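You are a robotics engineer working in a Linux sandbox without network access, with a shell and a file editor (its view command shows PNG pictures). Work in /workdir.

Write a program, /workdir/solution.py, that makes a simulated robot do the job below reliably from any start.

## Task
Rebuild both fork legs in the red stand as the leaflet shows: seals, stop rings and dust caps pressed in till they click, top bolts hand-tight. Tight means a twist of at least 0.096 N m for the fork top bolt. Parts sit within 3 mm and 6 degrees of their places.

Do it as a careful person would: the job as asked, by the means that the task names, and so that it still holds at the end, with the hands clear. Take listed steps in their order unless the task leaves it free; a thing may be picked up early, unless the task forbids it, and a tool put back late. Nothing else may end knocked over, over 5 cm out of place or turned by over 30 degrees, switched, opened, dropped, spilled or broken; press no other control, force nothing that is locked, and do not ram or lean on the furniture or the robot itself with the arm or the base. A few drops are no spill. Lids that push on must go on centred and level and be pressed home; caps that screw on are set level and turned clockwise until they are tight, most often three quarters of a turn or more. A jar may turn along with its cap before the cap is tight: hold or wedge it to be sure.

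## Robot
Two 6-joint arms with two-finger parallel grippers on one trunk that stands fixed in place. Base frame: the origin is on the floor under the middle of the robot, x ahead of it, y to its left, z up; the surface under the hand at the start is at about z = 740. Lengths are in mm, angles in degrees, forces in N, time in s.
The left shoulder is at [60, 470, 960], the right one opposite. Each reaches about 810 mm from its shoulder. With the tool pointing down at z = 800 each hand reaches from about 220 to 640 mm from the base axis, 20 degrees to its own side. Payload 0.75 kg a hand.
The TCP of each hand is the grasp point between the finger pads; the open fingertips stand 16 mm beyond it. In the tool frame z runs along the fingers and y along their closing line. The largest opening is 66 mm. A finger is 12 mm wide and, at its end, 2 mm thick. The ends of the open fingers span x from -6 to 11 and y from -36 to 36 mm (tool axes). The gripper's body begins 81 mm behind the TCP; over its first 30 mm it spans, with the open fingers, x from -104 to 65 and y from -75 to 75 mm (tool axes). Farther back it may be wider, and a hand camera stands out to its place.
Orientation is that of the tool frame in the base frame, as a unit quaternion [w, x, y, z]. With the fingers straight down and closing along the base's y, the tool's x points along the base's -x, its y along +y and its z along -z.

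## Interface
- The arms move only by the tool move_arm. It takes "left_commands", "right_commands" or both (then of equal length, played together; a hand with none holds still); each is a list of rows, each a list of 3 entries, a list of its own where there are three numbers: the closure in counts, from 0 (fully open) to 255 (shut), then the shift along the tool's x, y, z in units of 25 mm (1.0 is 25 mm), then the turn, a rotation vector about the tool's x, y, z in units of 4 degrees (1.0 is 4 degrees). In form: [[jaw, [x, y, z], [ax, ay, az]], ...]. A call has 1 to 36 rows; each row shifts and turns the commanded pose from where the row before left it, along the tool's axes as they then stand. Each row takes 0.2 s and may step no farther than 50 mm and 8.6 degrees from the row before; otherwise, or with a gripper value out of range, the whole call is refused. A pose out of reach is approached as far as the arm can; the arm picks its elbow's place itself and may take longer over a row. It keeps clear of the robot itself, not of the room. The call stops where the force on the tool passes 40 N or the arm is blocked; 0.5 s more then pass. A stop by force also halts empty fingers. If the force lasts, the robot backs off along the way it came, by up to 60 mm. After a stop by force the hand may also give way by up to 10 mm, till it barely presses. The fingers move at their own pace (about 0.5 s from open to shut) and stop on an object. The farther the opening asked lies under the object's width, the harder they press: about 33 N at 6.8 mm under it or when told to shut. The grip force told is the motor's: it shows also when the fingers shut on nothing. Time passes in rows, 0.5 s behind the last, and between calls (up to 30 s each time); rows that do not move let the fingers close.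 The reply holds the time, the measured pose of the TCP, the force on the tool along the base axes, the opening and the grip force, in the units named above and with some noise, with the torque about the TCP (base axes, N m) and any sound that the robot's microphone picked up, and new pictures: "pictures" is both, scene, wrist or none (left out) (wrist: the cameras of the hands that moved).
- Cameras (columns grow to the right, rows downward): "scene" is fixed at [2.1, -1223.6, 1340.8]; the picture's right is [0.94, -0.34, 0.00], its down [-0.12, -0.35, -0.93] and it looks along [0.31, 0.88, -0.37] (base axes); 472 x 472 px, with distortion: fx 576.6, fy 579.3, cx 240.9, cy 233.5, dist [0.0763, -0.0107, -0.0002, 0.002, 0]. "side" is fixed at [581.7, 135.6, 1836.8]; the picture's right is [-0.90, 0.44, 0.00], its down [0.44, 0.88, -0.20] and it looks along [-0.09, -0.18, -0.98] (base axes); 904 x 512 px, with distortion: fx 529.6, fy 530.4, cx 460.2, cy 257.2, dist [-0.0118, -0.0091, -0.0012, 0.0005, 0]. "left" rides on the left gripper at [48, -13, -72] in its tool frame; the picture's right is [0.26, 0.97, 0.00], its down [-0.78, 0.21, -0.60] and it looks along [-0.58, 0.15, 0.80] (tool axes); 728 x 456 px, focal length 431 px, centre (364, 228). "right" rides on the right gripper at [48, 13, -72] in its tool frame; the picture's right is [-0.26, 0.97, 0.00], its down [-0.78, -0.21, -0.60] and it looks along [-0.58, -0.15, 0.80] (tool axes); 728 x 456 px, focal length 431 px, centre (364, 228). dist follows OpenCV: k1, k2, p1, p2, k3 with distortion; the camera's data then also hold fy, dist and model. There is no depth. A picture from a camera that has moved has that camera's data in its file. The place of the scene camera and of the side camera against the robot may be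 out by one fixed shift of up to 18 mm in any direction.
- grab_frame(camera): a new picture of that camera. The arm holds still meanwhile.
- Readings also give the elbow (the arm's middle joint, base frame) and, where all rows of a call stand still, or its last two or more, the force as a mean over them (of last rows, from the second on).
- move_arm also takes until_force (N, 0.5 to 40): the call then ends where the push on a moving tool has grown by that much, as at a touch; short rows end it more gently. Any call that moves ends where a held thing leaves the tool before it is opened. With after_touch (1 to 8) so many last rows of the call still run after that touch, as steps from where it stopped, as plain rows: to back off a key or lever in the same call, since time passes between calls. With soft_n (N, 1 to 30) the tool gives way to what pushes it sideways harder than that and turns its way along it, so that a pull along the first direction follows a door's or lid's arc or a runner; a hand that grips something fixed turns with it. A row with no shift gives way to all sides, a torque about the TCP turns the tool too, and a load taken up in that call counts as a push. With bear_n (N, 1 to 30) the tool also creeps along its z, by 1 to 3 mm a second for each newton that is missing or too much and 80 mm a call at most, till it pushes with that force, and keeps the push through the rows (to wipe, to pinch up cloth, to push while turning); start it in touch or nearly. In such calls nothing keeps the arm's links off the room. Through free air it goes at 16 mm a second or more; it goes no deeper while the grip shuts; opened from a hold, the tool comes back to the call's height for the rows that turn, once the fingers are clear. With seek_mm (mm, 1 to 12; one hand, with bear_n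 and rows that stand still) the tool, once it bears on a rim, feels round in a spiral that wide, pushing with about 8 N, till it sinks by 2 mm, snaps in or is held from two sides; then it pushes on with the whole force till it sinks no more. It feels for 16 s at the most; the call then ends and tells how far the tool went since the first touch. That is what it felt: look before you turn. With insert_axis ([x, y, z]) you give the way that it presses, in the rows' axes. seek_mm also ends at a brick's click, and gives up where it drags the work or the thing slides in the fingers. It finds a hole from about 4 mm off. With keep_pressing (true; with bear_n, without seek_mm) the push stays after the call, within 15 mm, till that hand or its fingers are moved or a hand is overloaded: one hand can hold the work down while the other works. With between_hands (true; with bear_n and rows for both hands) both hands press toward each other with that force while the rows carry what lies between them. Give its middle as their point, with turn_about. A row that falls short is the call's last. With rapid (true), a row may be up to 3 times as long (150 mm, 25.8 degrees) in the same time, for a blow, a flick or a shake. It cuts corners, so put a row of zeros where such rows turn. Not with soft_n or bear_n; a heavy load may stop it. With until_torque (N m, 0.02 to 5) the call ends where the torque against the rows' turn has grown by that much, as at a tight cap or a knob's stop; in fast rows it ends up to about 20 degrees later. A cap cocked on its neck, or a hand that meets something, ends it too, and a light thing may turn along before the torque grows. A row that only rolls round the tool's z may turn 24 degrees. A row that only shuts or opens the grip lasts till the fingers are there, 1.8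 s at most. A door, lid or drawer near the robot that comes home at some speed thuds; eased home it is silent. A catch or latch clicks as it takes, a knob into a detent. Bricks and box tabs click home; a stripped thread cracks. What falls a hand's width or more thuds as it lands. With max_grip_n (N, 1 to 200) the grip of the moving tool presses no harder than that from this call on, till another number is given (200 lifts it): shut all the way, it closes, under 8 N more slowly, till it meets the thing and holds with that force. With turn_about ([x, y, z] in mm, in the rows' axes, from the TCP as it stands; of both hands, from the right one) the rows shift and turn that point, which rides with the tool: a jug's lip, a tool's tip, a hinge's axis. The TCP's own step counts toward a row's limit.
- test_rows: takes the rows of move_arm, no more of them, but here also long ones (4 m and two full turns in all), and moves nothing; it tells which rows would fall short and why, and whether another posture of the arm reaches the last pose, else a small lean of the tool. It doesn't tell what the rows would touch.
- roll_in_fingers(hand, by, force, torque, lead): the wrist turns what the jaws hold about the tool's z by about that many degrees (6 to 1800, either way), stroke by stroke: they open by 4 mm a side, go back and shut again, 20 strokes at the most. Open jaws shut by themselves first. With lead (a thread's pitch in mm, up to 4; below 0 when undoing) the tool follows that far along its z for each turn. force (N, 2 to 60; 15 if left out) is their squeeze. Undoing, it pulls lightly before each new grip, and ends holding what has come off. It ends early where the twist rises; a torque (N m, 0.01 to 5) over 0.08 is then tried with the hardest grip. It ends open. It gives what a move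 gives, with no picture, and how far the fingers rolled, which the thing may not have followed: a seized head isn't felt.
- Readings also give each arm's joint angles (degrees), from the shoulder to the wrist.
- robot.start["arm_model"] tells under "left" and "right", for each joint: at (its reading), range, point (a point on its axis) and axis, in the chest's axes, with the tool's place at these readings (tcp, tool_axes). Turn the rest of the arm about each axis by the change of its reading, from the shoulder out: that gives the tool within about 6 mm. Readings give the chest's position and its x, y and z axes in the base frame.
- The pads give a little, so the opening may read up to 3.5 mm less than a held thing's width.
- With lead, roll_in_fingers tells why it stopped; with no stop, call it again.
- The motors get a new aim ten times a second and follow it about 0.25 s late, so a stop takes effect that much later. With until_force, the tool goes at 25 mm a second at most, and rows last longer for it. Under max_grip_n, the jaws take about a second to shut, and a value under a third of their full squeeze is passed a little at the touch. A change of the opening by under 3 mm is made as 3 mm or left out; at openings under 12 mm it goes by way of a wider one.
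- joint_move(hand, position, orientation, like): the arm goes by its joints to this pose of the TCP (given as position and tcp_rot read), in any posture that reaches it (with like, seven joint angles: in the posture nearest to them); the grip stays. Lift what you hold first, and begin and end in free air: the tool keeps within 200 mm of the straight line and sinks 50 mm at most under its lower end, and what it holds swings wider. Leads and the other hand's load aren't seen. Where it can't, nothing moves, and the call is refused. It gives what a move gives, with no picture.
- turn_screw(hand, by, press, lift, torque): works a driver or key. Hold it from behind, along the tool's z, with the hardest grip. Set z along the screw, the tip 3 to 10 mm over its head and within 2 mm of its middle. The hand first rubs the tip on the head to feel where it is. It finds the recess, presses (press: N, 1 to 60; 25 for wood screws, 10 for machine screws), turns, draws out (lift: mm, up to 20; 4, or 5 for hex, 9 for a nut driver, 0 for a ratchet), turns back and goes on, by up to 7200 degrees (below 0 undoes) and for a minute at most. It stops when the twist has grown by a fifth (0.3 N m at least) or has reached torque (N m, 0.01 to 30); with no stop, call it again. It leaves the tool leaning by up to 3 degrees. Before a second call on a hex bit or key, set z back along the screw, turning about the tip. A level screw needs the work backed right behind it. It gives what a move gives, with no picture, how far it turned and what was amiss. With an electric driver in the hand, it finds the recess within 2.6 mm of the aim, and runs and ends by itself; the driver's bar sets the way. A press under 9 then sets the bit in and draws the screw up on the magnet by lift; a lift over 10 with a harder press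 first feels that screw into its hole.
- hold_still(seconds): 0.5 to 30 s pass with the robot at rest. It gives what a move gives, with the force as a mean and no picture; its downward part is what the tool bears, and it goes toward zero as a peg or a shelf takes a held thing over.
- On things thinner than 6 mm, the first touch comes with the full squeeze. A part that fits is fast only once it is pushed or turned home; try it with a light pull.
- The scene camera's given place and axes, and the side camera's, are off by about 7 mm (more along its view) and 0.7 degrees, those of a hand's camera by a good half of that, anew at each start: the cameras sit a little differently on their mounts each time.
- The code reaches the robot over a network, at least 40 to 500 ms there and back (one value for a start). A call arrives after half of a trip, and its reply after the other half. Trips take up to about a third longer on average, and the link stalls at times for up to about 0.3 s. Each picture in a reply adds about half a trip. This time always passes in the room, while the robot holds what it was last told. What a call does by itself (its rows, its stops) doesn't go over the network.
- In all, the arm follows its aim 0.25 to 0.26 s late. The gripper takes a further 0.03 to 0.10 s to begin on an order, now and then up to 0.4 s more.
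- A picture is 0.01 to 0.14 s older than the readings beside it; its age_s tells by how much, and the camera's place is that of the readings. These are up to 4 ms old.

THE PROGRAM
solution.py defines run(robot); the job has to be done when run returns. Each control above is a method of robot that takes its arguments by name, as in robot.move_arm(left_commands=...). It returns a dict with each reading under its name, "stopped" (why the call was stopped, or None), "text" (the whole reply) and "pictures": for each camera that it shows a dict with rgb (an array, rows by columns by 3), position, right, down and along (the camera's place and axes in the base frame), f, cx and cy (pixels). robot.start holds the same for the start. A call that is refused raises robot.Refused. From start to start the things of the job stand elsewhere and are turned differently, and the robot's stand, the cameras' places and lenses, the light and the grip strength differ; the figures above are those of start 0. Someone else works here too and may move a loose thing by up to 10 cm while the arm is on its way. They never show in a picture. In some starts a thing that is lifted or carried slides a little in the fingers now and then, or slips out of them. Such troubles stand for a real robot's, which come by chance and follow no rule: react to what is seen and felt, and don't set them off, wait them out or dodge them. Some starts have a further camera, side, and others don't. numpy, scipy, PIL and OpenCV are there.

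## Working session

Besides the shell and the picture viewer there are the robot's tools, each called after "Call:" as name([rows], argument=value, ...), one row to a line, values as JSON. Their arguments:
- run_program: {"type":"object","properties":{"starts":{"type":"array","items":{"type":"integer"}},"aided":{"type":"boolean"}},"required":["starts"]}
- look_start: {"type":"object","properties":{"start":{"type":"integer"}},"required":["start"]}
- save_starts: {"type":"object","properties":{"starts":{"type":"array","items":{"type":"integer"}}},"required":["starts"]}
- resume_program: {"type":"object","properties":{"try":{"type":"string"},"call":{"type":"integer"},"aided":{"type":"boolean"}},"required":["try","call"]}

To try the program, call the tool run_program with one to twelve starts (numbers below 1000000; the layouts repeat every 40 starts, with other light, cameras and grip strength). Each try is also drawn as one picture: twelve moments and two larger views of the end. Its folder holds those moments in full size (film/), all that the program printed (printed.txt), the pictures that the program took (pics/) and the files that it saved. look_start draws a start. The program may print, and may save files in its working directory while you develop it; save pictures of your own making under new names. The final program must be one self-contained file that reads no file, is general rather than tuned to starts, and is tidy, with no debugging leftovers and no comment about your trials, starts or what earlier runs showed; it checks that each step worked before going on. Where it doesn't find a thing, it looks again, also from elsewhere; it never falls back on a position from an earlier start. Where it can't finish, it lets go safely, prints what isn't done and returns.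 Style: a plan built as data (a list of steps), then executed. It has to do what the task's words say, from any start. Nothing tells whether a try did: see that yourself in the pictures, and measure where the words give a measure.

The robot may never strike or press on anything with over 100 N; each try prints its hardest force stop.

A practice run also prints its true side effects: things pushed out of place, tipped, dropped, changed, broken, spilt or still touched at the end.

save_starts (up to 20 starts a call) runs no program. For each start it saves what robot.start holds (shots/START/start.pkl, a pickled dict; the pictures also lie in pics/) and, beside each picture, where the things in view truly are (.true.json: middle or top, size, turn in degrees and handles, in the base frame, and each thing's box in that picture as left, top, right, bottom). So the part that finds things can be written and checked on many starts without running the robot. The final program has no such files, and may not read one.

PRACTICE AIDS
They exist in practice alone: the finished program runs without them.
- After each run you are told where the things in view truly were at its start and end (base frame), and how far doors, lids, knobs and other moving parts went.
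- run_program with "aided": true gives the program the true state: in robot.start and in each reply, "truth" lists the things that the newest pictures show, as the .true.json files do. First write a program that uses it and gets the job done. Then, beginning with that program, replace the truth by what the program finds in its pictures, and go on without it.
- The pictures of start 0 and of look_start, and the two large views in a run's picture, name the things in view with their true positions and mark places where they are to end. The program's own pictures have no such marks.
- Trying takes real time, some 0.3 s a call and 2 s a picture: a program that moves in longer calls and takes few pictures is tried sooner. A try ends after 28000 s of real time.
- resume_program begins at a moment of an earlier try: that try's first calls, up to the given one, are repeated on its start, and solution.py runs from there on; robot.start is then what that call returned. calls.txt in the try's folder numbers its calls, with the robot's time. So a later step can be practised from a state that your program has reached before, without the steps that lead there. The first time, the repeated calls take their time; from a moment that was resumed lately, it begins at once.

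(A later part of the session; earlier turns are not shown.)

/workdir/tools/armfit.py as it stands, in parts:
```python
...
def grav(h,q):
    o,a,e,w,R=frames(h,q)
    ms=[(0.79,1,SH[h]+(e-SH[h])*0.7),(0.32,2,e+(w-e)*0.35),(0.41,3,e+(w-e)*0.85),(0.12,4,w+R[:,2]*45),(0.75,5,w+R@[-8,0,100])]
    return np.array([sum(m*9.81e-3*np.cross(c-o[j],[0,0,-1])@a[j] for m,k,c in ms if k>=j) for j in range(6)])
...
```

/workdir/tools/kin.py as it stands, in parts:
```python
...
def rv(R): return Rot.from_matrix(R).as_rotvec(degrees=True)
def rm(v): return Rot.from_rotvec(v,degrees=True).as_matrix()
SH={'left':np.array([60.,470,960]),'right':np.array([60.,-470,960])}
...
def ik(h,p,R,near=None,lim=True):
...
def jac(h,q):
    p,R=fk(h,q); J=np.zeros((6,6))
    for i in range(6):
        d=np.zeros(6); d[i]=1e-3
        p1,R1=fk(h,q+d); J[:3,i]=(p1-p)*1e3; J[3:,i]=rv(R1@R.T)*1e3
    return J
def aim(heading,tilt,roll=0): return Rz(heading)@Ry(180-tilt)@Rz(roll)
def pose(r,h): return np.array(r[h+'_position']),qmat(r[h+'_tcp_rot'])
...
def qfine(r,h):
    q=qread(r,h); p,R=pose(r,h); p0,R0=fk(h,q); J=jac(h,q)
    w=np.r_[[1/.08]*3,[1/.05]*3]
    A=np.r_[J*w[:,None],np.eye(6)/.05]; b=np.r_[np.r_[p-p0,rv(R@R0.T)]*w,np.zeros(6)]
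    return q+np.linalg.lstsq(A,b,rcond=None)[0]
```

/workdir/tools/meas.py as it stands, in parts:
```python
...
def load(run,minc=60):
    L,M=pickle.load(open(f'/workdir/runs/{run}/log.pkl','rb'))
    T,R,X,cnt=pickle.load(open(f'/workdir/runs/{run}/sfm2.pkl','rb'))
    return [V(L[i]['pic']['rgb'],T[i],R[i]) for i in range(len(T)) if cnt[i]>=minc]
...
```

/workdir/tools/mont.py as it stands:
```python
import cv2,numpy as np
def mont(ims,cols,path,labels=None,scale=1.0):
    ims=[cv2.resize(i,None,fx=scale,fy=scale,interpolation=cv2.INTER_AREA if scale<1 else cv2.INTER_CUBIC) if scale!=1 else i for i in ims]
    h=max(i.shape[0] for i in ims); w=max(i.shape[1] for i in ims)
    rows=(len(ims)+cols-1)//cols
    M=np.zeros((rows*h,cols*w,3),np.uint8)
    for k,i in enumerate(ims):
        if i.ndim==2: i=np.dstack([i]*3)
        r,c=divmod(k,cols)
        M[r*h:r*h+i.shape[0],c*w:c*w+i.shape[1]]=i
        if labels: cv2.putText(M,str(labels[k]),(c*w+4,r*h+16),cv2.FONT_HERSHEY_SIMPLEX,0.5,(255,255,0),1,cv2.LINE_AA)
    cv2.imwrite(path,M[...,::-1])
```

View /workdir/start0/pics/000_side.png

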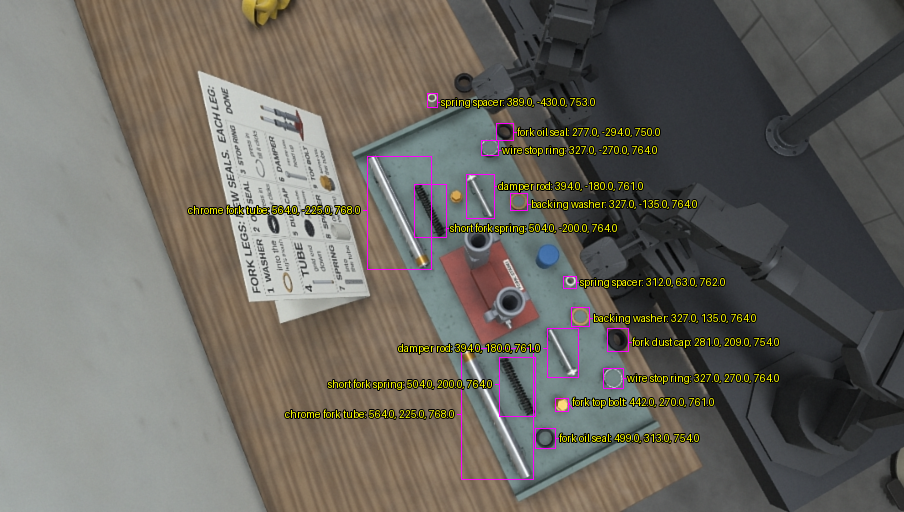

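View /workdir/start0/pics/000_scene.png

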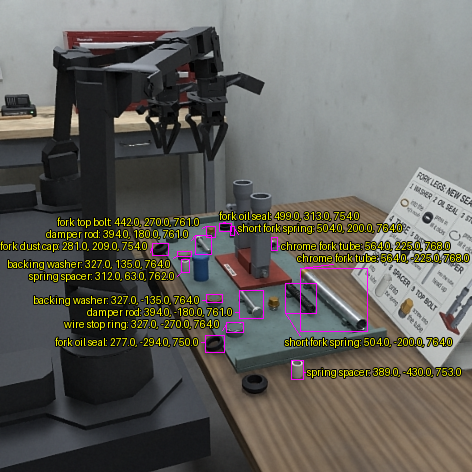

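```bash
cd /workdir; export OMP_NUM_THREADS=1; timeout 100 python3 -c "
import pickle,sys
sys.path.insert(0,'tools')
from mont import mont
L=pickle.load(open('runs/003_start0/log.pkl','rb'))
print(type(L),len(L))
if isinstance(L,tuple): L=L[0]
for i,l in enumerate(L): print(i,l['cam'],l['tag'],l['pic']['position'])
ims=[l['pic']['rgb'] for l in L]
mont(ims[:12],3,'view/a.png',labels=list(range(12)),scale=0.8)
"
```

```text
<class 'list'> 17Traceback (most recent call last):
  File "<string>", line 8, in <module>
    for i,l in enumerate(L): print(i,l['cam'],l['tag'],l['pic']['position'])
                                     ~^^^^^^^
TypeError: tuple indices must be integers or slices, not str
```

```bash
cd /workdir; export OMP_NUM_THREADS=1; timeout 100 python3 -c "
import pickle,sys
sys.path.insert(0,'tools')
from mont import mont
L=pickle.load(open('runs/003_start0/log.pkl','rb'))
print([type(x) for x in L[0]])
ims=[]
for l in L:
    for x in l:
        if isinstance(x,dict):
            if 'rgb' in x: ims.append(x['rgb'])
            elif 'pictures' in x:
                for k,v in x['pictures'].items(): ims.append(v['rgb'])
print(len(ims))
mont(ims[:18],3,'view/a.png',labels=list(range(18)),scale=0.7)
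"
```

```text
[<class 'str'>, <class 'dict'>, <class 'dict'>]
17
```

View /workdir/view/a.png

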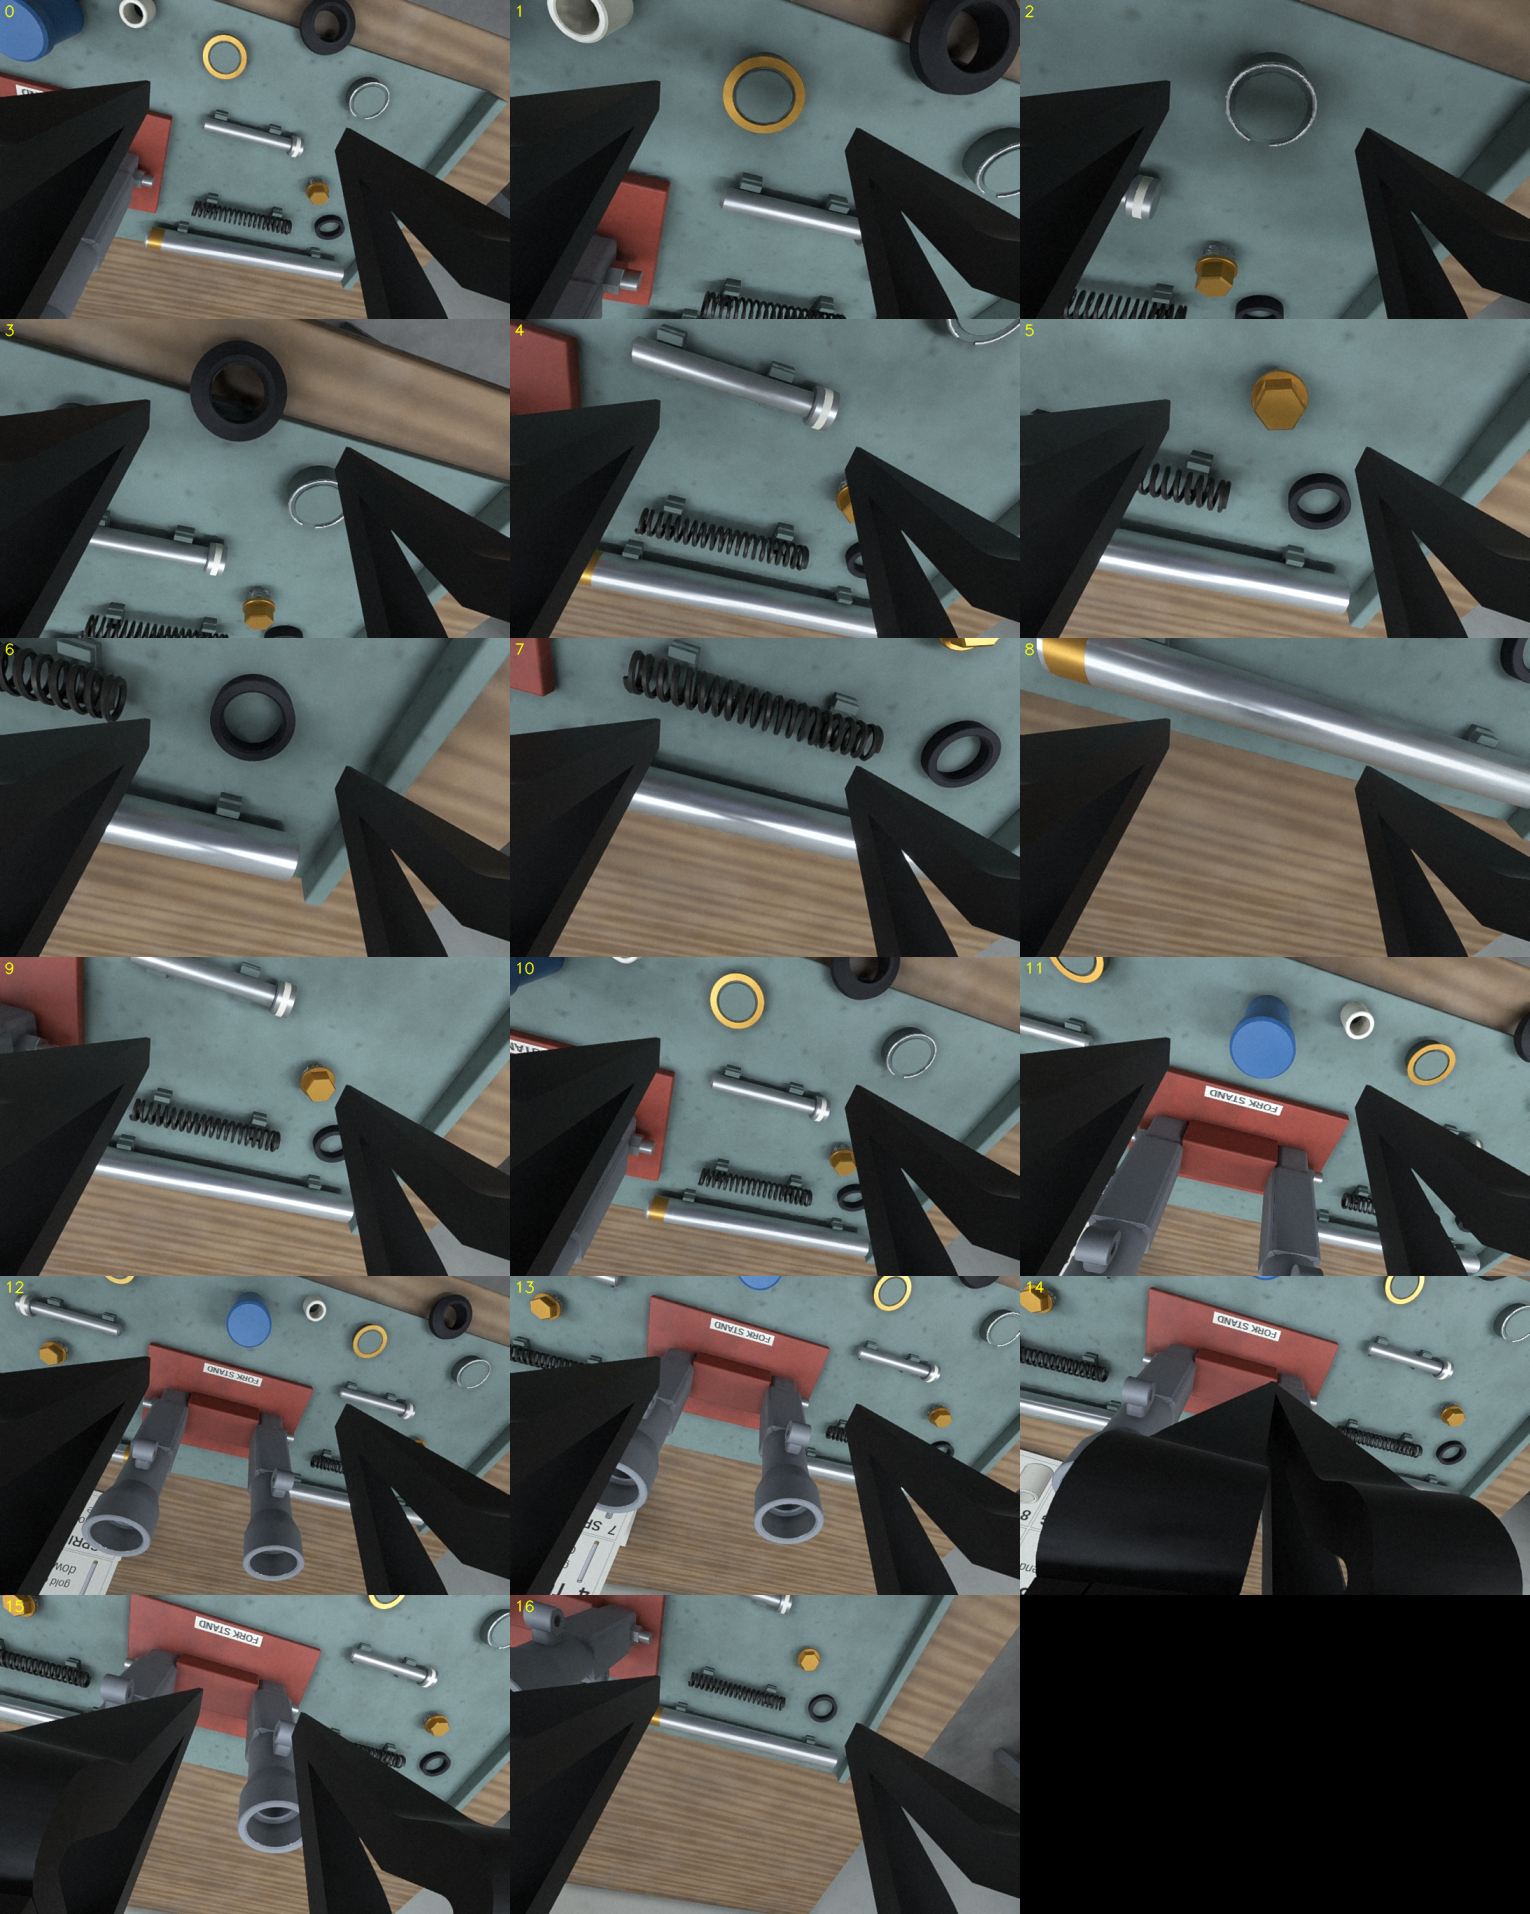

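```bash
cd /workdir; export OMP_NUM_THREADS=1; cat > tools/defl.py <<'E'
import sys,pickle
sys.path.insert(0,'/workdir/tools')
from kin import *
from armfit import grav,frames
def tau(h,q,r):
    J=jac(h,q); J=J.copy(); J[:3]*=180/np.pi/1000
    return J.T@np.r_[r[h+'_contact_force'],r[h+'_torque']]
if __name__=='__main__':
  for run in sys.argv[1:]:
    L,M=pickle.load(open(f'/workdir/runs/{run}/log.pkl','rb'))
    for hh in SH:
        D=[];T=[];G=[]
        for h,cmd,r in M:
            if h!=hh or r['stopped']: continue
            q=qfine(r,h); qc=ik(h,*cmd,near=q,lim=False)
            if qc is None or abs(q[4])<12: continue
            D.append(qc-q);T.append(tau(h,q,r));G.append(grav(h,q))
        D,T,G=map(np.array,(D,T,G))
        print(run,hh,len(D))
        for j in range(6):
            A=np.c_[T[:,j],G[:,j],np.ones(len(D))]
            x=np.linalg.lstsq(A,D[:,j],rcond=None)[0]
            print('  j',j,'coef',np.round(x,3),'res %.3f'%np.std(A@x-D[:,j]),'D std %.2f'%D[:,j].std(),'tau pct',np.percentile(T[:,j],[5,25,50,75,95]),'G',G[:,j].min().round(2),G[:,j].max().round(2))
E
timeout 200 python3 tools/defl.py 004_start0 004_start42
```

```text
004_start0 left 51
  j 0 coef [-0.12  0.   -0.14] res 0.249 D std 0.26 tau pct [-1.19 -0.6  -0.23  0.3   0.79] G 0.0 0.0
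  j 1 coef [-0.27  0.14 -0.72] res 0.877 D std 1.00 tau pct [-2.48 -0.41  0.04  1.23  3.16] G 3.37 8.12
  j 2 coef [-0.13 -0.12  0.19] res 0.264 D std 0.54 tau pct [-4.61 -3.52 -2.04  3.21  4.63] G 3.45 4.39
  j 3 coef [0.59 0.51 0.55] res 0.473 D std 0.50 tau pct [-0.43 -0.17 -0.03  0.17  0.31] G -0.3 0.62
  j 4 coef [ 0.03 -0.56  0.01] res 0.381 D std 0.40 tau pct [-3.09 -1.81 -0.43  2.22  2.89] G 0.01 0.58
  j 5 coef [-3.98  4.49 -0.35] res 0.477 D std 0.53 tau pct [-0.08 -0.04  0.01  0.05  0.09] G -0.01 0.03
004_start0 right 56
  j 0 coef [-0.03  0.    0.01] res 0.201 D std 0.20 tau pct [-0.57 -0.24  0.1   0.41  1.49] G 0.0 0.0
  j 1 coef [-0.2   0.22 -1.3 ] res 0.740 D std 0.84 tau pct [-2.33 -0.13  0.51  1.3   2.88] G 3.35 8.56
  j 2 coef [-0.1  -0.3   1.14] res 0.621 D std 0.71 tau pct [-3.72 -2.76  0.62  3.62  4.63] G 3.26 4.39
  j 3 coef [-0.19  0.44 -0.14] res 0.394 D std 0.40 tau pct [-0.32 -0.15  0.01  0.12  0.36] G -0.23 0.3
  j 4 coef [ 0.01 -0.17 -0.07] res 0.434 D std 0.44 tau pct [-2.36 -1.45 -0.09  2.41  2.84] G -0.03 0.59
  j 5 coef [-1.55  1.74  0.19] res 0.453 D std 0.46 tau pct [-0.07 -0.04 -0.01  0.05  0.08] G -0.03 0.01
004_start42 left 51
  j 0 coef [-0.05  0.    0.05] res 0.224 D std 0.23 tau pct [-1.29 -0.45  0.06  0.44  1.21] G 0.0 0.0
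  j 1 coef [-0.28  0.2  -1.08] res 0.818 D std 0.97 tau pct [-2.43 -0.23  0.3   1.29  3.28] G 3.35 8.15
  j 2 coef [-0.09  0.04 -0.31] res 0.307 D std 0.43 tau pct [-4.63 -2.89 -0.31  3.86  4.72] G 3.45 4.38
  j 3 coef [-0.36  0.32  0.05] res 0.467 D std 0.48 tau pct [-0.39 -0.11  0.03  0.22  0.36] G -0.3 0.62
  j 4 coef [-0.01 -0.49 -0.01] res 0.407 D std 0.42 tau pct [-2.77 -2.03 -0.2   2.44  3.03] G 0.03 0.59
  j 5 coef [-1.28 17.62 -0.05] res 0.499 D std 0.54 tau pct [-0.09 -0.05 -0.    0.04  0.08] G -0.01 0.03
004_start42 right 56
  j 0 coef [-0.14  0.   -0.  ] res 0.239 D std 0.26 tau pct [-0.99 -0.35  0.07  0.38  1.38] G 0.0 0.0
  j 1 coef [-0.15  0.39 -2.13] res 0.909 D std 1.05 tau pct [-2.93 -0.32  0.78  1.79  3.37] G 3.35 8.56
  j 2 coef [-0.14  0.63 -2.77] res 0.760 D std 0.98 tau pct [-4.89 -3.58  1.45  4.54  5.73] G 3.32 4.38
  j 3 coef [-0.6   1.81 -0.14] res 0.401 D std 0.47 tau pct [-0.35 -0.21 -0.03  0.14  0.33] G -0.24 0.3
  j 4 coef [ 0.06 -0.65  0.14] res 0.576 D std 0.61 tau pct [-3.03 -1.76  0.22  2.89  3.38] G -0.03 0.59
  j 5 coef [-1.03 12.58 -0.02] res 0.508 D std 0.53 tau pct [-0.09 -0.05 -0.    0.04  0.08] G -0.03 0.01
```

```bash
cd /workdir; export OMP_NUM_THREADS=1; cat > tools/defl2.py <<'E'
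import sys,pickle
sys.path.insert(0,'/workdir/tools')
from kin import *
from armfit import grav,frames
for run in sys.argv[1:]:
    L,M=pickle.load(open(f'/workdir/runs/{run}/log.pkl','rb'))
    for hh in SH:
        R=[]
        for h,cmd,r in M:
            if h!=hh or r['stopped']: continue
            q=qfine(r,h); qc=ik(h,*cmd,near=q,lim=False)
            if qc is None or abs(q[4])<12: continue
            J=jac(h,q); J[:3]*=180/np.pi/1000
            R.append((qc-q,grav(h,q),J,np.array(r[h+'_contact_force']),np.array(r[h+'_torque'])))
        print(run,hh,len(R))
        def maps(J,mode):
            if mode=='pos': return np.linalg.pinv(J[:3].T)
            if mode=='pos3': return np.c_[np.linalg.inv(J[:3,:3].T),np.zeros((3,3))]
            lam,w=mode
            A=J.T*np.r_[1,1,1,w,w,w]
            return (np.linalg.inv(A.T@A+lam*np.eye(6))@A.T)[:3]
        for mode in ('pos','pos3',(0,1),(1e-3,1),(1e-2,1),(1e-3,.1),(1e-3,.03),(1e-4,.01)):
            A=np.concatenate([np.c_[maps(J,mode)*D,(maps(J,mode)*G)[:,1:5]] for D,G,J,F,T in R]); b=np.concatenate([F for D,G,J,F,T in R])
            x=np.linalg.lstsq(A,b,rcond=None)[0]; e=A@x-b
            print('  ',mode,x,'res %.2f med %.2f of %.2f'%(e.std(),np.median(abs(e)),b.std()))
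E
timeout 200 python3 tools/defl2.py 004_start0 004_start42; python3 - <<'E'
import pickle
L,M=pickle.load(open('/workdir/runs/004_start0/log.pkl','rb'))
for h,c,r in M[3:8]: print(r['text'][:700]);print()
E
```

```text
004_start0 left 51
   pos [-1.69 -1.47 -8.76 -1.8  -3.28  0.    0.03 -0.55 -1.64 -6.3 ] res 3.20 med 1.88 of 7.36
   pos3 [-0.4  -1.09 -4.18 -0.    0.    0.    0.02 -0.37  0.    0.  ] res 3.93 med 2.90 of 7.36
   (0, 1) [-0.69 -1.68 -2.6  -0.52  0.33  0.52  0.08 -0.14  0.1   0.58] res 3.51 med 2.45 of 7.36
   (0.001, 1) [-0.74 -1.72 -2.75 -0.55  0.3   0.57  0.08 -0.15  0.11  0.49] res 3.48 med 2.47 of 7.36
   (0.01, 1) [-0.93 -2.1  -3.97 -0.57  0.07  0.79  0.08 -0.29  0.07 -0.14] res 3.38 med 2.16 of 7.36
   (0.001, 0.1) [-0.78 -1.81 -3.28 -0.21 -0.05  0.71  0.06 -0.24  0.88 -0.56] res 3.37 med 2.27 of 7.36
   (0.001, 0.03) [-1.07 -1.8  -6.15  0.92 -2.78  3.35 -0.03 -0.46 -1.84 -6.97] res 3.02 med 1.89 of 7.36
   (0.0001, 0.01) [-1.03 -1.79 -5.87  0.99 -2.64  3.19 -0.03 -0.45 -1.79 -6.75] res 3.03 med 1.89 of 7.36
004_start0 right 56
   pos [-1.85 -2.24 -5.61 -3.57 -4.17 -0.    0.02  0.13  4.22 -4.37] res 4.78 med 3.05 of 6.86
   pos3 [-0.38 -2.14 -0.05 -0.    0.    0.    0.02  0.16  0.    0.  ] res 5.56 med 4.69 of 6.86
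   (0, 1) [-0.5  -1.84  0.15 -0.26  0.8   0.33 -0.04 -0.    0.2  -0.63] res 5.54 med 5.05 of 6.86
   (0.001, 1) [-0.76 -2.75  0.05 -0.57  0.21  0.55 -0.    0.13  1.15  1.05] res 4.83 med 3.95 of 6.86
   (0.01, 1) [-0.83 -3.24 -2.41  0.   -0.51  0.54  0.02  0.11  0.96  1.05] res 4.34 med 2.42 of 6.86
   (0.001, 0.1) [-1.17 -2.97 -1.02 -0.06 -1.57  0.89  0.04  0.16  3.74  1.03] res 4.49 med 2.84 of 6.86
   (0.001, 0.03) [-1.78 -2.6  -3.97 -2.99 -3.5   0.24  0.03  0.07  7.01 -2.24] res 4.60 med 2.67 of 6.86
   (0.0001, 0.01) [-1.77 -2.59 -3.76 -2.95 -3.4   0.27  0.03  0.07  7.16 -1.99] res 4.59 med 2.66 of 6.86
004_start42 left 51
   pos [-1.8  -2.31 -8.36 -4.16 -4.46 -0.    0.01 -0.19 -3.43 -3.92] res 4.70 med 2.33 of 7.55
   pos3 [-0.38 -2.06 -3.2   0.    0.    0.    0.01 -0.06  0.    0.  ] res 5.12 med 3.31 of 7.55
   (0, 1) [-0.8  -2.64 -2.27  0.56  0.21 -0.02 -0.02 -0.05  0.02 -0.35] res 4.04 med 2.67 of 7.55
   (0.001, 1) [-0.87 -2.7  -2.38  0.64  0.22  0.   -0.02 -0.05 -0.   -0.36] res 4.05 med 2.68 of 7.55
   (0.01, 1) [-1.22 -3.19 -3.39  1.12  0.26  0.22 -0.03 -0.1  -0.29 -0.52] res 4.18 med 2.66 of 7.55
   (0.001, 0.1) [-1.11 -2.8  -2.86  0.87  0.06  0.67 -0.04 -0.09 -1.43 -1.  ] res 4.17 med 2.64 of 7.55
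   (0.001, 0.03) [-1.25 -2.65 -5.47 -3.44 -2.78 -0.34 -0.03 -0.15 -2.04 -3.5 ] res 4.54 med 2.59 of 7.55
   (0.0001, 0.01) [-1.26 -2.64 -5.2  -3.38 -2.57 -0.21 -0.03 -0.14 -2.18 -3.45] res 4.52 med 2.61 of 7.55
004_start42 right 56
   pos [-1.75 -2.2  -6.75 -1.14 -4.76 -0.   -0.02  0.03 -8.29 -7.67] res 4.54 med 3.21 of 8.40
   pos3 [-0.79 -1.96 -0.42 -0.    0.    0.    0.09  0.12  0.    0.  ] res 6.45 med 5.61 of 8.40
   (0, 1) [-1.13 -1.71  0.13 -0.51  0.64  0.63  0.05  0.13  0.17  1.12] res 6.60 med 5.98 of 8.40
   (0.001, 1) [-1.15 -2.68  0.11 -0.54  0.26  0.71  0.11  0.22  0.8   2.23] res 5.77 med 5.08 of 8.40
   (0.01, 1) [-0.99 -2.78 -3.03  0.34 -0.36  0.44  0.13  0.05  1.08  1.55] res 4.16 med 2.60 of 8.40
   (0.001, 0.1) [-0.87 -2.94 -0.78  2.19 -1.94  0.5   0.1   0.12  2.24  0.9 ] res 5.02 med 3.94 of 8.40
   (0.001, 0.03) [-1.31 -2.55 -4.92 -0.26 -4.47  1.08 -0.03 -0.11 -0.53 -5.48] res 4.24 med 2.94 of 8.40
   (0.0001, 0.01) [-1.27 -2.55 -4.65 -0.16 -4.4   1.07 -0.02 -0.11  0.02 -5.07] res 4.26 med 2.95 of 8.40
time_s: 6.7
left_position: [279.8, 297.4, 1047.8]
left_tcp_rot: [-0.003, 0.002, 1.0, 0.001]
left_contact_force: [7.6, -6.9, 5.3]
left_torque: [0.25, 0.22, 0.01]
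left_finger_gap: 66.0
left_grasp_force: 0.1
left_joint angles: [38.0, -14.7, 0.0, 108.1, 0.2, 87.0, 37.7]
left_elbow: [44.9, 481.1, 1264.9]
right_position: [301.0, -348.7, 1077.1]
right_tcp_rot: [-0.007, 0.0, 1.0, 0.0]
right_contact_force: [7.1, 4.9, 4.0]
right_torque: [-0.17, 0.25, -0.06]
right_finger_gap: 66.0
right_grasp_force: 0.1
right_joint angles: [26.5, -16.4, 0.0, 104.0, 0.4, 93.1, 26.4]
right_elbow: [36.1, -482.0, 1265.2]
left joints allow a turn about the tool's z of: [210.0, -130.0]
chest position: [0.0, -0.1, 960.0]
ches

time_s: 7.8
left_position: [279.4, 298.5, 1047.1]
left_tcp_rot: [-0.004, 0.002, 1.0, 0.001]
left_contact_force: [7.8, -8.7, 5.1]
left_mean force: [8.56, -8.53, 5.24]
left_torque: [0.32, 0.22, -0.01]
left_finger_gap: 66.0
left_grasp_force: 0.1
left_joint angles: [37.8, -14.9, 0.0, 108.4, 0.3, 86.9, 37.6]
left_elbow: [44.0, 482.0, 1265.0]
right_position: [300.9, -348.8, 1077.1]
right_tcp_rot: [-0.007, 0.0, 1.0, 0.0]
right_contact_force: [6.0, 4.5, 3.8]
right_mean force: [7.03, 4.15, 3.78]
right_torque: [-0.18, 0.24, -0.02]
right_finger_gap: 66.0
right_grasp_force: 0.1
right_joint angles: [26.5, -16.4, 0.0, 104.0, 0.4, 93.1, 26.4]
right_elbow: [34.8, -482.2, 1265.0]
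left joints allow a turn abo

time_s: 10.5
left_position: [375.0, 252.6, 1002.2]
left_tcp_rot: [-0.002, 0.34, 0.941, -0.003]
left_contact_force: [-11.3, 5.3, -3.0]
left_torque: [0.16, 0.4, 0.03]
left_finger_gap: 66.0
left_grasp_force: 0.1
left_joint angles: [34.4, 5.4, 0.0, 94.4, 0.4, 80.3, -5.5]
left_elbow: [132.0, 421.1, 1252.9]
right_position: [300.8, -348.9, 1077.0]
right_tcp_rot: [-0.007, 0.0, 1.0, 0.0]
right_contact_force: [6.1, 3.9, 3.2]
right_torque: [-0.17, 0.17, -0.02]
right_finger_gap: 66.0
right_grasp_force: 0.1
right_joint angles: [26.4, -16.4, 0.0, 104.1, 0.4, 93.1, 26.4]
right_elbow: [34.8, -482.2, 1265.0]
left joints allow a turn about the tool's z of: [170.0, -180.0]
chest position: [0.0, -0.1, 960.0]
ch

time_s: 11.6
left_position: [376.1, 252.2, 1001.8]
left_tcp_rot: [-0.001, 0.34, 0.94, -0.003]
left_contact_force: [-9.7, 6.5, -2.3]
left_mean force: [-10.16, 6.84, -2.7]
left_torque: [0.18, 0.39, 0.04]
left_finger_gap: 66.0
left_grasp_force: 0.1
left_joint angles: [34.3, 5.6, 0.0, 94.3, 0.4, 80.2, -5.5]
left_elbow: [132.9, 420.0, 1253.0]
right_position: [300.8, -349.0, 1077.0]
right_tcp_rot: [-0.007, -0.001, 1.0, 0.0]
right_contact_force: [5.9, 3.5, 3.4]
right_mean force: [5.9, 3.97, 3.37]
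right_torque: [-0.17, 0.27, -0.01]
right_finger_gap: 66.0
right_grasp_force: 0.1
right_joint angles: [26.4, -16.4, 0.0, 104.1, 0.4, 93.1, 26.3]
right_elbow: [34.8, -482.2, 1265.0]
left joints allow a turn 

time_s: 14.1
left_position: [330.1, 379.4, 947.3]
left_tcp_rot: [-0.006, 0.5, 0.866, -0.008]
left_contact_force: [11.8, -4.4, 1.1]
left_torque: [0.1, 0.36, 0.06]
left_finger_gap: 66.0
left_grasp_force: 0.0
left_joint angles: [18.0, -9.0, 0.0, 122.3, 0.8, 67.5, -42.4]
left_elbow: [71.1, 466.2, 1265.8]
right_position: [300.9, -349.1, 1077.2]
right_tcp_rot: [-0.006, 0.0, 1.0, 0.0]
right_contact_force: [5.2, 3.1, 2.2]
right_torque: [-0.21, 0.24, 0.02]
right_finger_gap: 66.0
right_grasp_force: 0.1
right_joint angles: [26.4, -16.5, 0.0, 104.1, 0.4, 93.0, 26.3]
right_elbow: [34.8, -482.2, 1265.0]
left joints allow a turn about the tool's z of: [130.0, -210.0]
chest position: [0.0, -0.1, 960.0]
ches
```

```bash
cd /workdir; export OMP_NUM_THREADS=1; cat > tools/defl3.py <<'E'
import sys,pickle
sys.path.insert(0,'/workdir/tools')
from kin import *
from armfit import grav,frames
from scipy.optimize import least_squares
for run in sys.argv[1:]:
    L,M=pickle.load(open(f'/workdir/runs/{run}/log.pkl','rb'))
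    st=pickle.load(open('/workdir/shots/0/start.pkl','rb'))
    for hh in SH:
        R=[]; print(hh,[ (i,r['stopped']) for i,(h,c,r) in enumerate(M) if h==hh and r['stopped']], pose(st,hh)[0], rv(aim(0,0).T@pose(st,hh)[1]))
        for h,cmd,r in M:
            if h!=hh: continue
            if r['stopped']: break
            q=qfine(r,h); qc=ik(h,*cmd,near=q,lim=False)
            if qc is None or abs(q[4])<12 or qc[2]<25: continue
            J=jac(h,q); J[:3]*=180/np.pi/1000
            R.append((cmd,q,grav(h,q),J,np.array(r[h+'_contact_force']),np.array(r[h+'_torque'])))
        p0=pose(st,hh)[0]
        def res(x,mode):
            o=[]
            for (p,Rt),q,G,J,F,T in R:
                A=rm(x[3:6]); qc=ik(hh,p0+x[:3]+A@(p-p0),A@Rt,near=q,lim=False)
                if qc is None: qc=q
                t=-(x[6:12]*(qc-q))+x[12]*G
                if mode=='pos': o.append(np.linalg.pinv(J[:3].T)@t-F)
                elif mode=='full': o.append((np.linalg.inv(J.T)@t)[:3]-F)
                else:
                    A=J.T*np.r_[1,1,1,x[13],x[13],x[13]]; o.append((np.linalg.inv(A.T@A+x[14]**2*np.eye(6))@A.T@t)[:3]-F)
            return np.ravel(o)
        for mode in('pos','full','dls'):
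            f=least_squares(res,np.r_[np.zeros(6),1,2,3,1,1,1,0,.2,.03],args=(mode,),loss='soft_l1',max_nfev=20)
            print(' ',mode,len(R),f.x,'res %.2f med %.2f'%(f.fun.std(),np.median(abs(f.fun))))
E
timeout 500 python3 tools/defl3.py 004_start0
```

```text
left [] [ 279.9   78.9 1065.2] [-0.46  0.34  0.23]
  pos 51 [-1.57  2.71 13.71 -0.52 -3.24  0.76  0.72  1.12  8.35  0.46  1.93  1.   -0.35  0.2   0.03] res 3.19 med 2.23
  full 51 [-1.6   2.67 22.32 -2.21 -1.34  0.03  0.94  1.97  2.35  0.35  0.5  -0.41 -0.69  0.2   0.03] res 2.83 med 1.56
  dls 51 [-1.58  2.16 15.27 -1.47 -1.12  0.15  1.75  1.93  3.45  0.4   0.88 -0.79 -0.5  -0.01  0.01] res 2.85 med 1.75
right [] [ 310.9 -170.3 1101.9] [ 0.46  0.46 -0.  ]
  pos 53 [ 12.36 -14.97  12.66   1.37  -2.13  -3.5    0.19   1.78   6.87  -1.6    2.74   1.    -0.36   0.2    0.03] res 4.24 med 2.37
  full 53 [-0.41 -1.42 11.4   1.17 -1.1  -0.1   0.92  2.28  1.9  -0.58  0.84  0.19 -0.43  0.2   0.03] res 3.71 med 1.89
  dls 53 [-0.23 -1.47 10.99  0.94 -1.39 -0.18  1.37  2.23  1.99  0.34  0.73 -0.31 -0.41 10.09 -0.  ] res 3.80 med 1.76
```

```bash
cd /workdir; export OMP_NUM_THREADS=1; ls runs/006_start0 runs/007_start0 runs/008_start0; head -c 1500 runs/007_start0/calls.txt; echo; head -c 2500 runs/006_start0/printed.txt; timeout 60 python3 -c "
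import pickle,numpy as np
np.set_printoptions(precision=2,suppress=True,linewidth=170)
a=pickle.load(open('runs/008_start0/log.pkl','rb')); print(a.shape); print(a[1:4].reshape(-1,10)); print(a[8:11].reshape(-1,10))
"
```

```text
runs/006_start0:
calls.txt
film
film.png
log.pkl
pics
printed.txt
solution.py

runs/007_start0:
calls.txt
film
film.png
pics
printed.txt
solution.py

runs/008_start0:
calls.txt
film
film.png
log.pkl
pics
printed.txt
solution.py
1 1.6 s move_arm
2 8.0 s move_arm
3 9.4 s move_arm

(21, 4, 10)
[[-1.27  0.36 -3.37  0.11  0.07  0.26 -0.86 -0.03  0.47 15.18]
 [-0.87 -0.54 -0.67 -0.11  0.11 -0.2  -0.25  0.43 -0.25  3.37]
 [ 0.03  0.96 -0.97  0.07  0.06 -0.03 -0.16  0.25  0.45 15.25]
 [ 0.43  0.36 -0.27  0.01  0.06 -0.03  0.24  0.05 -0.25  7.16]
 [-1.35 -0.78 -7.69  0.02  0.56  0.2  -0.9  -0.03  0.58 17.27]
 [-0.55 -0.68 -1.49 -0.02  0.18 -0.14 -0.48  0.18  0.38  8.42]
 [ 0.15 -0.48  0.41 -0.01 -0.04  0.11  0.15 -0.35 -0.38 18.81]
 [-1.25 -1.08 -2.99 -0.03  0.23 -0.02 -0.78  0.11  0.1  16.  ]
 [-0.15 -0.47 -6.96  0.    0.63  0.14 -0.21 -0.08 -0.01 17.78]
 [-0.15 -0.07 -0.36 -0.04  0.04 -0.    0.08  0.05  0.08  7.72]
 [ 0.65  1.33  0.24  0.17 -0.03 -0.05 -0.22  0.12  0.11  6.48]
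 [-0.85  0.13 -2.26 -0.08  0.04  0.34  0.29 -0.18 -0.42  5.61]]
[[ -0.63   1.2   -5.72   0.23   0.11   0.35  -1.15   0.12   0.27  27.45]
 [  0.17   0.2   -3.92   0.11   0.1    0.42  -0.27  -0.4   -0.54   6.62]
 [  0.27  -0.3   -0.82   0.04   0.11  -0.07  -0.23  -0.09   0.2   10.81]
 [ -1.73   0.8   -5.12  -0.03   0.02   0.47  -0.24   0.41   0.11   7.16]
 [  0.56   0.39 -17.6    0.12   1.42  -0.26  -0.76   0.56   0.24  29.77]
 [ -0.84   1.19  -0.6    0.    -0.36   0.75   0.35  -0.2   -0.36  31.12]
 [ -1.44  -1.01  -4.9   -0.04   0.23   0.06  -0.73   0.29  -0.1   27.54]
 [  1.46   1.49  -0.9    0.25   0.34  -0.65  -0.74   0.39   0.62  13.96]
 [  0.28   0.18  -6.77   0.07   0.48   0.08  -0.27  -0.02  -0.42  27.22]
 [  0.68  -0.92  -2.17   0.01   0.53  -0.71  -0.46   0.31   0.4    9.09]
 [ -0.52  -0.32  -8.67  -0.     0.49   0.3   -0.26  -0.01   0.19  32.3 ]
 [  0.98   1.28  -4.27  -0.01   0.37   0.11   0.86  -0.03  -0.64   6.71]]
```

```bash
cd /workdir; export OMP_NUM_THREADS=1; cat runs/006_start0/solution.py; timeout 60 python3 -c "
import pickle,numpy as np
np.set_printoptions(precision=2,suppress=True,linewidth=170)
a=pickle.load(open('runs/006_start0/log.pkl','rb')); print(type(a),len(a)); print(a[0] if len(str(a[0]))<600 else str(a[0])[:600])
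"; python3 -c "import matplotlib; print(matplotlib.__version__)"
```

```text
import sys,pickle
sys.path.insert(0,'/workdir/tools')
from kin import *
def run(robot):
    b=Bot(robot); out=[]
    b.go('right',[300,-300,1080],aim(0,0))
    h='left'
    b.go(h,[400,200,1080],aim(-20,45,180)); b.go(h,[500,130,1020],aim(-20,45,180))
    q0=ik(h,*b.cmd[h],near=b.q(h)); s=np.array([.5,1,-.7,.5,.5,.5])
    def step(v,n=1):
        b.play(h,[fk(h,q0+v*s)]*n); out.append((b.r['time_s'],q0+v*s,qfine(b.r,h),b.r[h+'_contact_force'],b.r[h+'_position']))
    for k in range(3): step(0)
    for v in np.r_[np.arange(.2,4.1,.2),np.arange(3.8,-1,-.2)]: step(v)
    for k in range(3): step(v,10)
    for v in (3,3,3,3.05,3.1,3.15,3.2,3.25,3.3,3.35,3.4,0,0,0,-.1,-.2,1,1,2,2,2.5,2.5,0,1.5,0.5,1): step(v)
    pickle.dump((out,q0,s),open('log.pkl','wb'))
<class 'tuple'> 3
[(10.8, array([-43.51,  14.47,  89.87,  28.27,  36.55, 139.54]), array([-43.65,  13.5 ,  90.92,  27.82,  36.68, 139.22]), [-10.4, 8.0, -0.4], [494.7, 132.2, 1020.9]), (12.0, array([-43.51,  14.47,  89.87,  28.27,  36.55, 139.54]), array([-43.64,  13.51,  90.89,  27.81,  36.63, 139.22]), [-9.4, 6.9, -0.9], [494.9, 132.1, 1021.1]), (13.2, array([-43.51,  14.47,  89.87,  28.27,  36.55, 139.54]), array([-43.63,  13.53,  90.85,  27.81,  36.62, 139.23]), [-8.0, 7.1, -0.1], [495.1, 132.0, 1021.3]), (14.4, array([-43.41,  14.67,  89.73,  28.37,  36.65, 139.64]), array([-43.64,  13.74,  90.65,  27.87, Traceback (most recent call last):
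  File "<string>", line 1, in <module>
    import matplotlib; print(matplotlib.__version__)
    ^^^^^^^^^^^^^^^^^
ModuleNotFoundError: No module named 'matplotlib'
```

```bash
cd /workdir; export OMP_NUM_THREADS=1; timeout 60 python3 -c "
import pickle,numpy as np
np.set_printoptions(precision=2,suppress=True,linewidth=170)
out,q0,s=pickle.load(open('runs/006_start0/log.pkl','rb'))
for i,(t,qc,q,F,p) in enumerate(out):
    if i<2 or 12<i<20 or 30<i<44: continue
    print('%.1f'%t,'%.2f'%((qc-q0)[1]),q-q0,qc-q,np.array(F))
"
```

```text
13.2 0.00 [-0.12 -0.94  0.98 -0.46  0.07 -0.31] [ 0.12  0.94 -0.98  0.46 -0.07  0.31] [-8.   7.1 -0.1]
14.4 0.20 [-0.13 -0.73  0.78 -0.4   0.1  -0.27] [ 0.23  0.93 -0.92  0.5   0.    0.37] [-11.1  10.5  -3.2]
15.5 0.40 [ 0.02 -0.58  0.61 -0.41  0.14 -0.09] [ 0.18  0.98 -0.89  0.61  0.06  0.29] [-11.5  10.7  -2.1]
16.7 0.60 [ 0.2  -0.41  0.52 -0.38  0.12  0.15] [ 0.1   1.01 -0.94  0.68  0.18  0.15] [-8.7  7.9 -0.6]
17.9 0.80 [ 0.23 -0.16  0.39 -0.27  0.09  0.27] [ 0.17  0.96 -0.95  0.67  0.31  0.13] [-12.5  10.4  -1.7]
19.0 1.00 [ 0.46  0.16  0.16 -0.27  0.11  0.48] [ 0.04  0.84 -0.86  0.77  0.39  0.02] [-10.2   9.4  -3. ]
20.1 1.20 [ 0.64  0.43 -0.08 -0.21  0.18  0.71] [-0.04  0.77 -0.76  0.81  0.42 -0.11] [-9.7  8.8 -2.8]
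21.3 1.40 [ 0.67  0.44 -0.11 -0.09  0.18  0.76] [ 0.03  0.96 -0.87  0.79  0.52 -0.06] [-9.4  7.3 -1. ]
22.4 1.60 [ 0.75  0.85 -0.64 -0.08  0.81  1.31] [ 0.05  0.75 -0.48  0.88 -0.01 -0.51] [-11.1   9.9  -2.8]
23.5 1.80 [ 0.8   1.18 -0.77  0.52  0.93  0.66] [ 0.1   0.62 -0.49  0.38 -0.03  0.24] [-10.3  11.7  -3. ]
24.7 2.00 [ 0.81  1.38 -0.94  0.64  0.94  0.75] [ 0.19  0.62 -0.46  0.36  0.06  0.25] [-10.6  10.4  -3.2]
33.9 3.60 [ 1.65  2.68 -1.77  1.22  1.58  1.83] [ 0.15  0.92 -0.75  0.58  0.22 -0.03] [-12.   10.5  -2. ]
35.1 3.80 [ 1.85  2.78 -1.89  1.24  1.79  2.09] [ 0.05  1.02 -0.77  0.66  0.11 -0.19] [-8.8  9.4 -2.4]
36.2 4.00 [ 1.84  2.94 -1.97  1.59  1.89  1.72] [ 0.16  1.06 -0.83  0.41  0.11  0.28] [-7.7  5.   0.9]
37.4 3.80 [ 1.85  3.01 -2.    1.59  1.88  1.72] [ 0.05  0.79 -0.66  0.31  0.02  0.18] [-10.3   9.6  -2.6]
38.6 3.60 [ 1.86  3.04 -2.06  1.51  1.89  1.75] [-0.06  0.56 -0.46  0.29 -0.09  0.05] [-6.6  5.9 -0.8]
39.7 3.40 [ 1.85  3.05 -2.1   1.52  1.93  1.75] [-0.15  0.35 -0.28  0.18 -0.23 -0.05] [-4.9  6.3 -1.9]
40.9 3.20 [ 1.72  3.06 -2.09  1.12  1.99  1.67] [-0.12  0.14 -0.15  0.48 -0.39 -0.07] [-3.8  3.5 -1.1]
42.0 3.00 [ 1.71  3.06 -2.11  1.01  1.92  1.82] [-0.21 -0.06  0.01  0.49 -0.42 -0.32] [-0.1  0.7  1.2]
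43.1 2.80 [ 1.59  3.05 -2.1   1.    1.89  1.54] [-0.19 -0.25  0.14  0.4  -0.49 -0.14] [ 2.3 -2.3 -0.5]
44.3 2.60 [ 1.52  3.08 -2.08  0.59  1.7   1.75] [-0.22 -0.48  0.26  0.71 -0.4  -0.45] [ 7.9 -8.   2.3]
45.4 2.40 [ 1.48  3.06 -2.05  0.49  1.69  1.75] [-0.28 -0.66  0.37  0.71 -0.49 -0.55] [ 7.1 -5.8  1.6]
61.5 -0.40 [ 0.14  0.97 -0.06 -0.98  0.23  0.14] [-0.34 -1.37  0.34  0.78 -0.43 -0.34] [ 13.9 -11.8   1.1]
62.6 -0.60 [-0.16  0.8   0.1  -0.92  0.18 -0.18] [-0.14 -1.4   0.32  0.62 -0.48 -0.12] [ 13.4 -12.5   1.5]
63.8 -0.80 [-0.26  0.66  0.26 -0.91  0.01 -0.08] [-0.14 -1.46  0.3   0.51 -0.41 -0.32] [10.6 -8.  -0.4]
66.8 -0.80 [-0.3   0.56  0.35 -0.9   0.   -0.05] [-0.1  -1.36  0.21  0.5  -0.4  -0.35] [ 10.8 -10.4  -1.5]
69.7 -0.80 [-0.32  0.5   0.38 -0.9  -0.02 -0.05] [-0.08 -1.3   0.18  0.5  -0.38 -0.35] [ 9.2 -7.4 -2. ]
72.7 -0.80 [-0.34  0.42  0.4  -0.89  0.02 -0.05] [-0.06 -1.22  0.16  0.49 -0.42 -0.35] [ 7.4 -7.  -2. ]
73.8 3.00 [ 1.27  2.32 -1.53  0.81  1.48  1.26] [ 0.23  0.68 -0.57  0.69  0.02  0.24] [-11.1  10.2  -2.8]
75.0 3.00 [ 1.33  2.45 -1.72  0.79  1.5   1.35] [ 0.17  0.55 -0.38  0.71 -0.    0.15] [-10.5  10.   -2.3]
76.1 3.00 [ 1.35  2.48 -1.79  0.79  1.52  1.36] [ 0.15  0.52 -0.31  0.71 -0.02  0.14] [-10.    9.6  -2.4]
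77.3 3.05 [ 1.42  2.51 -1.8   0.84  1.49  1.49] [ 0.11  0.54 -0.33  0.68  0.04  0.04] [-9.   7.4 -1.5]
78.5 3.10 [ 1.43  2.54 -1.86  0.84  1.51  1.45] [ 0.12  0.56 -0.31  0.71  0.04  0.1 ] [-8.4  7.9 -0.3]
79.7 3.15 [ 1.44  2.56 -1.9   0.86  1.55  1.47] [ 0.13  0.59 -0.3   0.72  0.02  0.11] [-7.6  6.3 -1.1]
80.8 3.20 [ 1.6   2.55 -1.93  0.82  1.55  1.75] [ 0.    0.65 -0.31  0.78  0.05 -0.15] [-8.5  7.2 -1.7]
82.0 3.25 [ 1.6   2.57 -1.96  0.83  1.58  1.72] [ 0.03  0.68 -0.31  0.79  0.04 -0.09] [-4.   1.6  2.5]
83.2 3.30 [ 1.61  2.57 -1.93  1.12  1.49  1.74] [ 0.04  0.73 -0.38  0.53  0.16 -0.09] [-3.6  1.3  3.3]
84.4 3.35 [ 1.61  2.59 -1.93  1.13  1.54  1.75] [ 0.06  0.76 -0.41  0.54  0.14 -0.08] [-3.2  2.7  3.1]
85.5 3.40 [ 1.62  2.6  -1.94  1.14  1.53  1.75] [ 0.08  0.8  -0.44  0.56  0.17 -0.05] [-3.4  1.9  1.6]
86.7 0.00 [ 0.39  1.    0.18 -0.51 -0.03  0.46] [-0.39 -1.   -0.18  0.51  0.03 -0.46] [ 13.3 -11.9   0.4]
87.9 0.00 [ 0.21  0.83  0.31 -0.72  0.3   0.42] [-0.21 -0.83 -0.31  0.72 -0.3  -0.42] [ 5.3 -4.  -4.4]
89.0 0.00 [ 0.2   0.81  0.3  -0.73  0.3   0.42] [-0.2  -0.81 -0.3   0.73 -0.3  -0.42] [ 4.4 -3.6 -4.8]
90.1 -0.10 [ 0.22  0.77  0.26 -0.72  0.31  0.43] [-0.27 -0.87 -0.19  0.67 -0.36 -0.48] [ 4.6 -3.6 -5.6]
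91.3 -0.20 [ 0.11  0.75  0.27 -0.7   0.15  0.03] [-0.21 -0.95 -0.13  0.6  -0.25 -0.13] [ 10.7 -10.3   0.8]
92.6 1.00 [0.42 0.73 0.01 0.01 0.26 0.57] [ 0.08  0.27 -0.71  0.49  0.24 -0.07] [-8.4  6.9 -4.3]
93.8 1.00 [ 0.52  0.74 -0.14 -0.07  0.33  0.67] [-0.02  0.26 -0.56  0.57  0.17 -0.17] [-5.5  4.2 -3. ]
94.9 2.00 [ 0.95  1.05 -0.5   0.42  0.57  0.76] [ 0.05  0.95 -0.9   0.58  0.43  0.24] [-11.7  10.8  -3.7]
96.1 2.00 [ 0.97  1.14 -0.54  0.57  0.56  0.72] [ 0.03  0.86 -0.86  0.43  0.44  0.28] [-9.8  8.4 -1.6]
97.3 2.50 [ 1.18  1.65 -1.07  0.36  1.09  1.53] [ 0.07  0.85 -0.68  0.89  0.16 -0.28] [-11.   10.6  -4. ]
98.5 2.50 [ 1.19  1.67 -1.13  0.4   1.1   1.54] [ 0.06  0.83 -0.62  0.85  0.15 -0.29] [-10.7   9.5  -3.1]
99.7 0.00 [ 0.41  1.44 -0.26 -0.8   0.29  0.64] [-0.41 -1.44  0.26  0.8  -0.29 -0.64] [ 12.7 -12.1   0.1]
101.0 1.50 [ 0.72  1.37 -0.54 -0.01  0.6   0.8 ] [ 0.03  0.13 -0.51  0.76  0.15 -0.05] [-6.9  6.9 -5.5]
102.1 0.50 [ 0.68  1.36 -0.39 -0.43  0.36  0.8 ] [-0.43 -0.86  0.04  0.68 -0.11 -0.55] [10.4 -9.3  2.1]
103.3 1.00 [ 0.66  1.35 -0.36 -0.08  0.31  0.47] [-0.16 -0.35 -0.34  0.58  0.19  0.03] [ 2.6 -1.5 -1.2]
```

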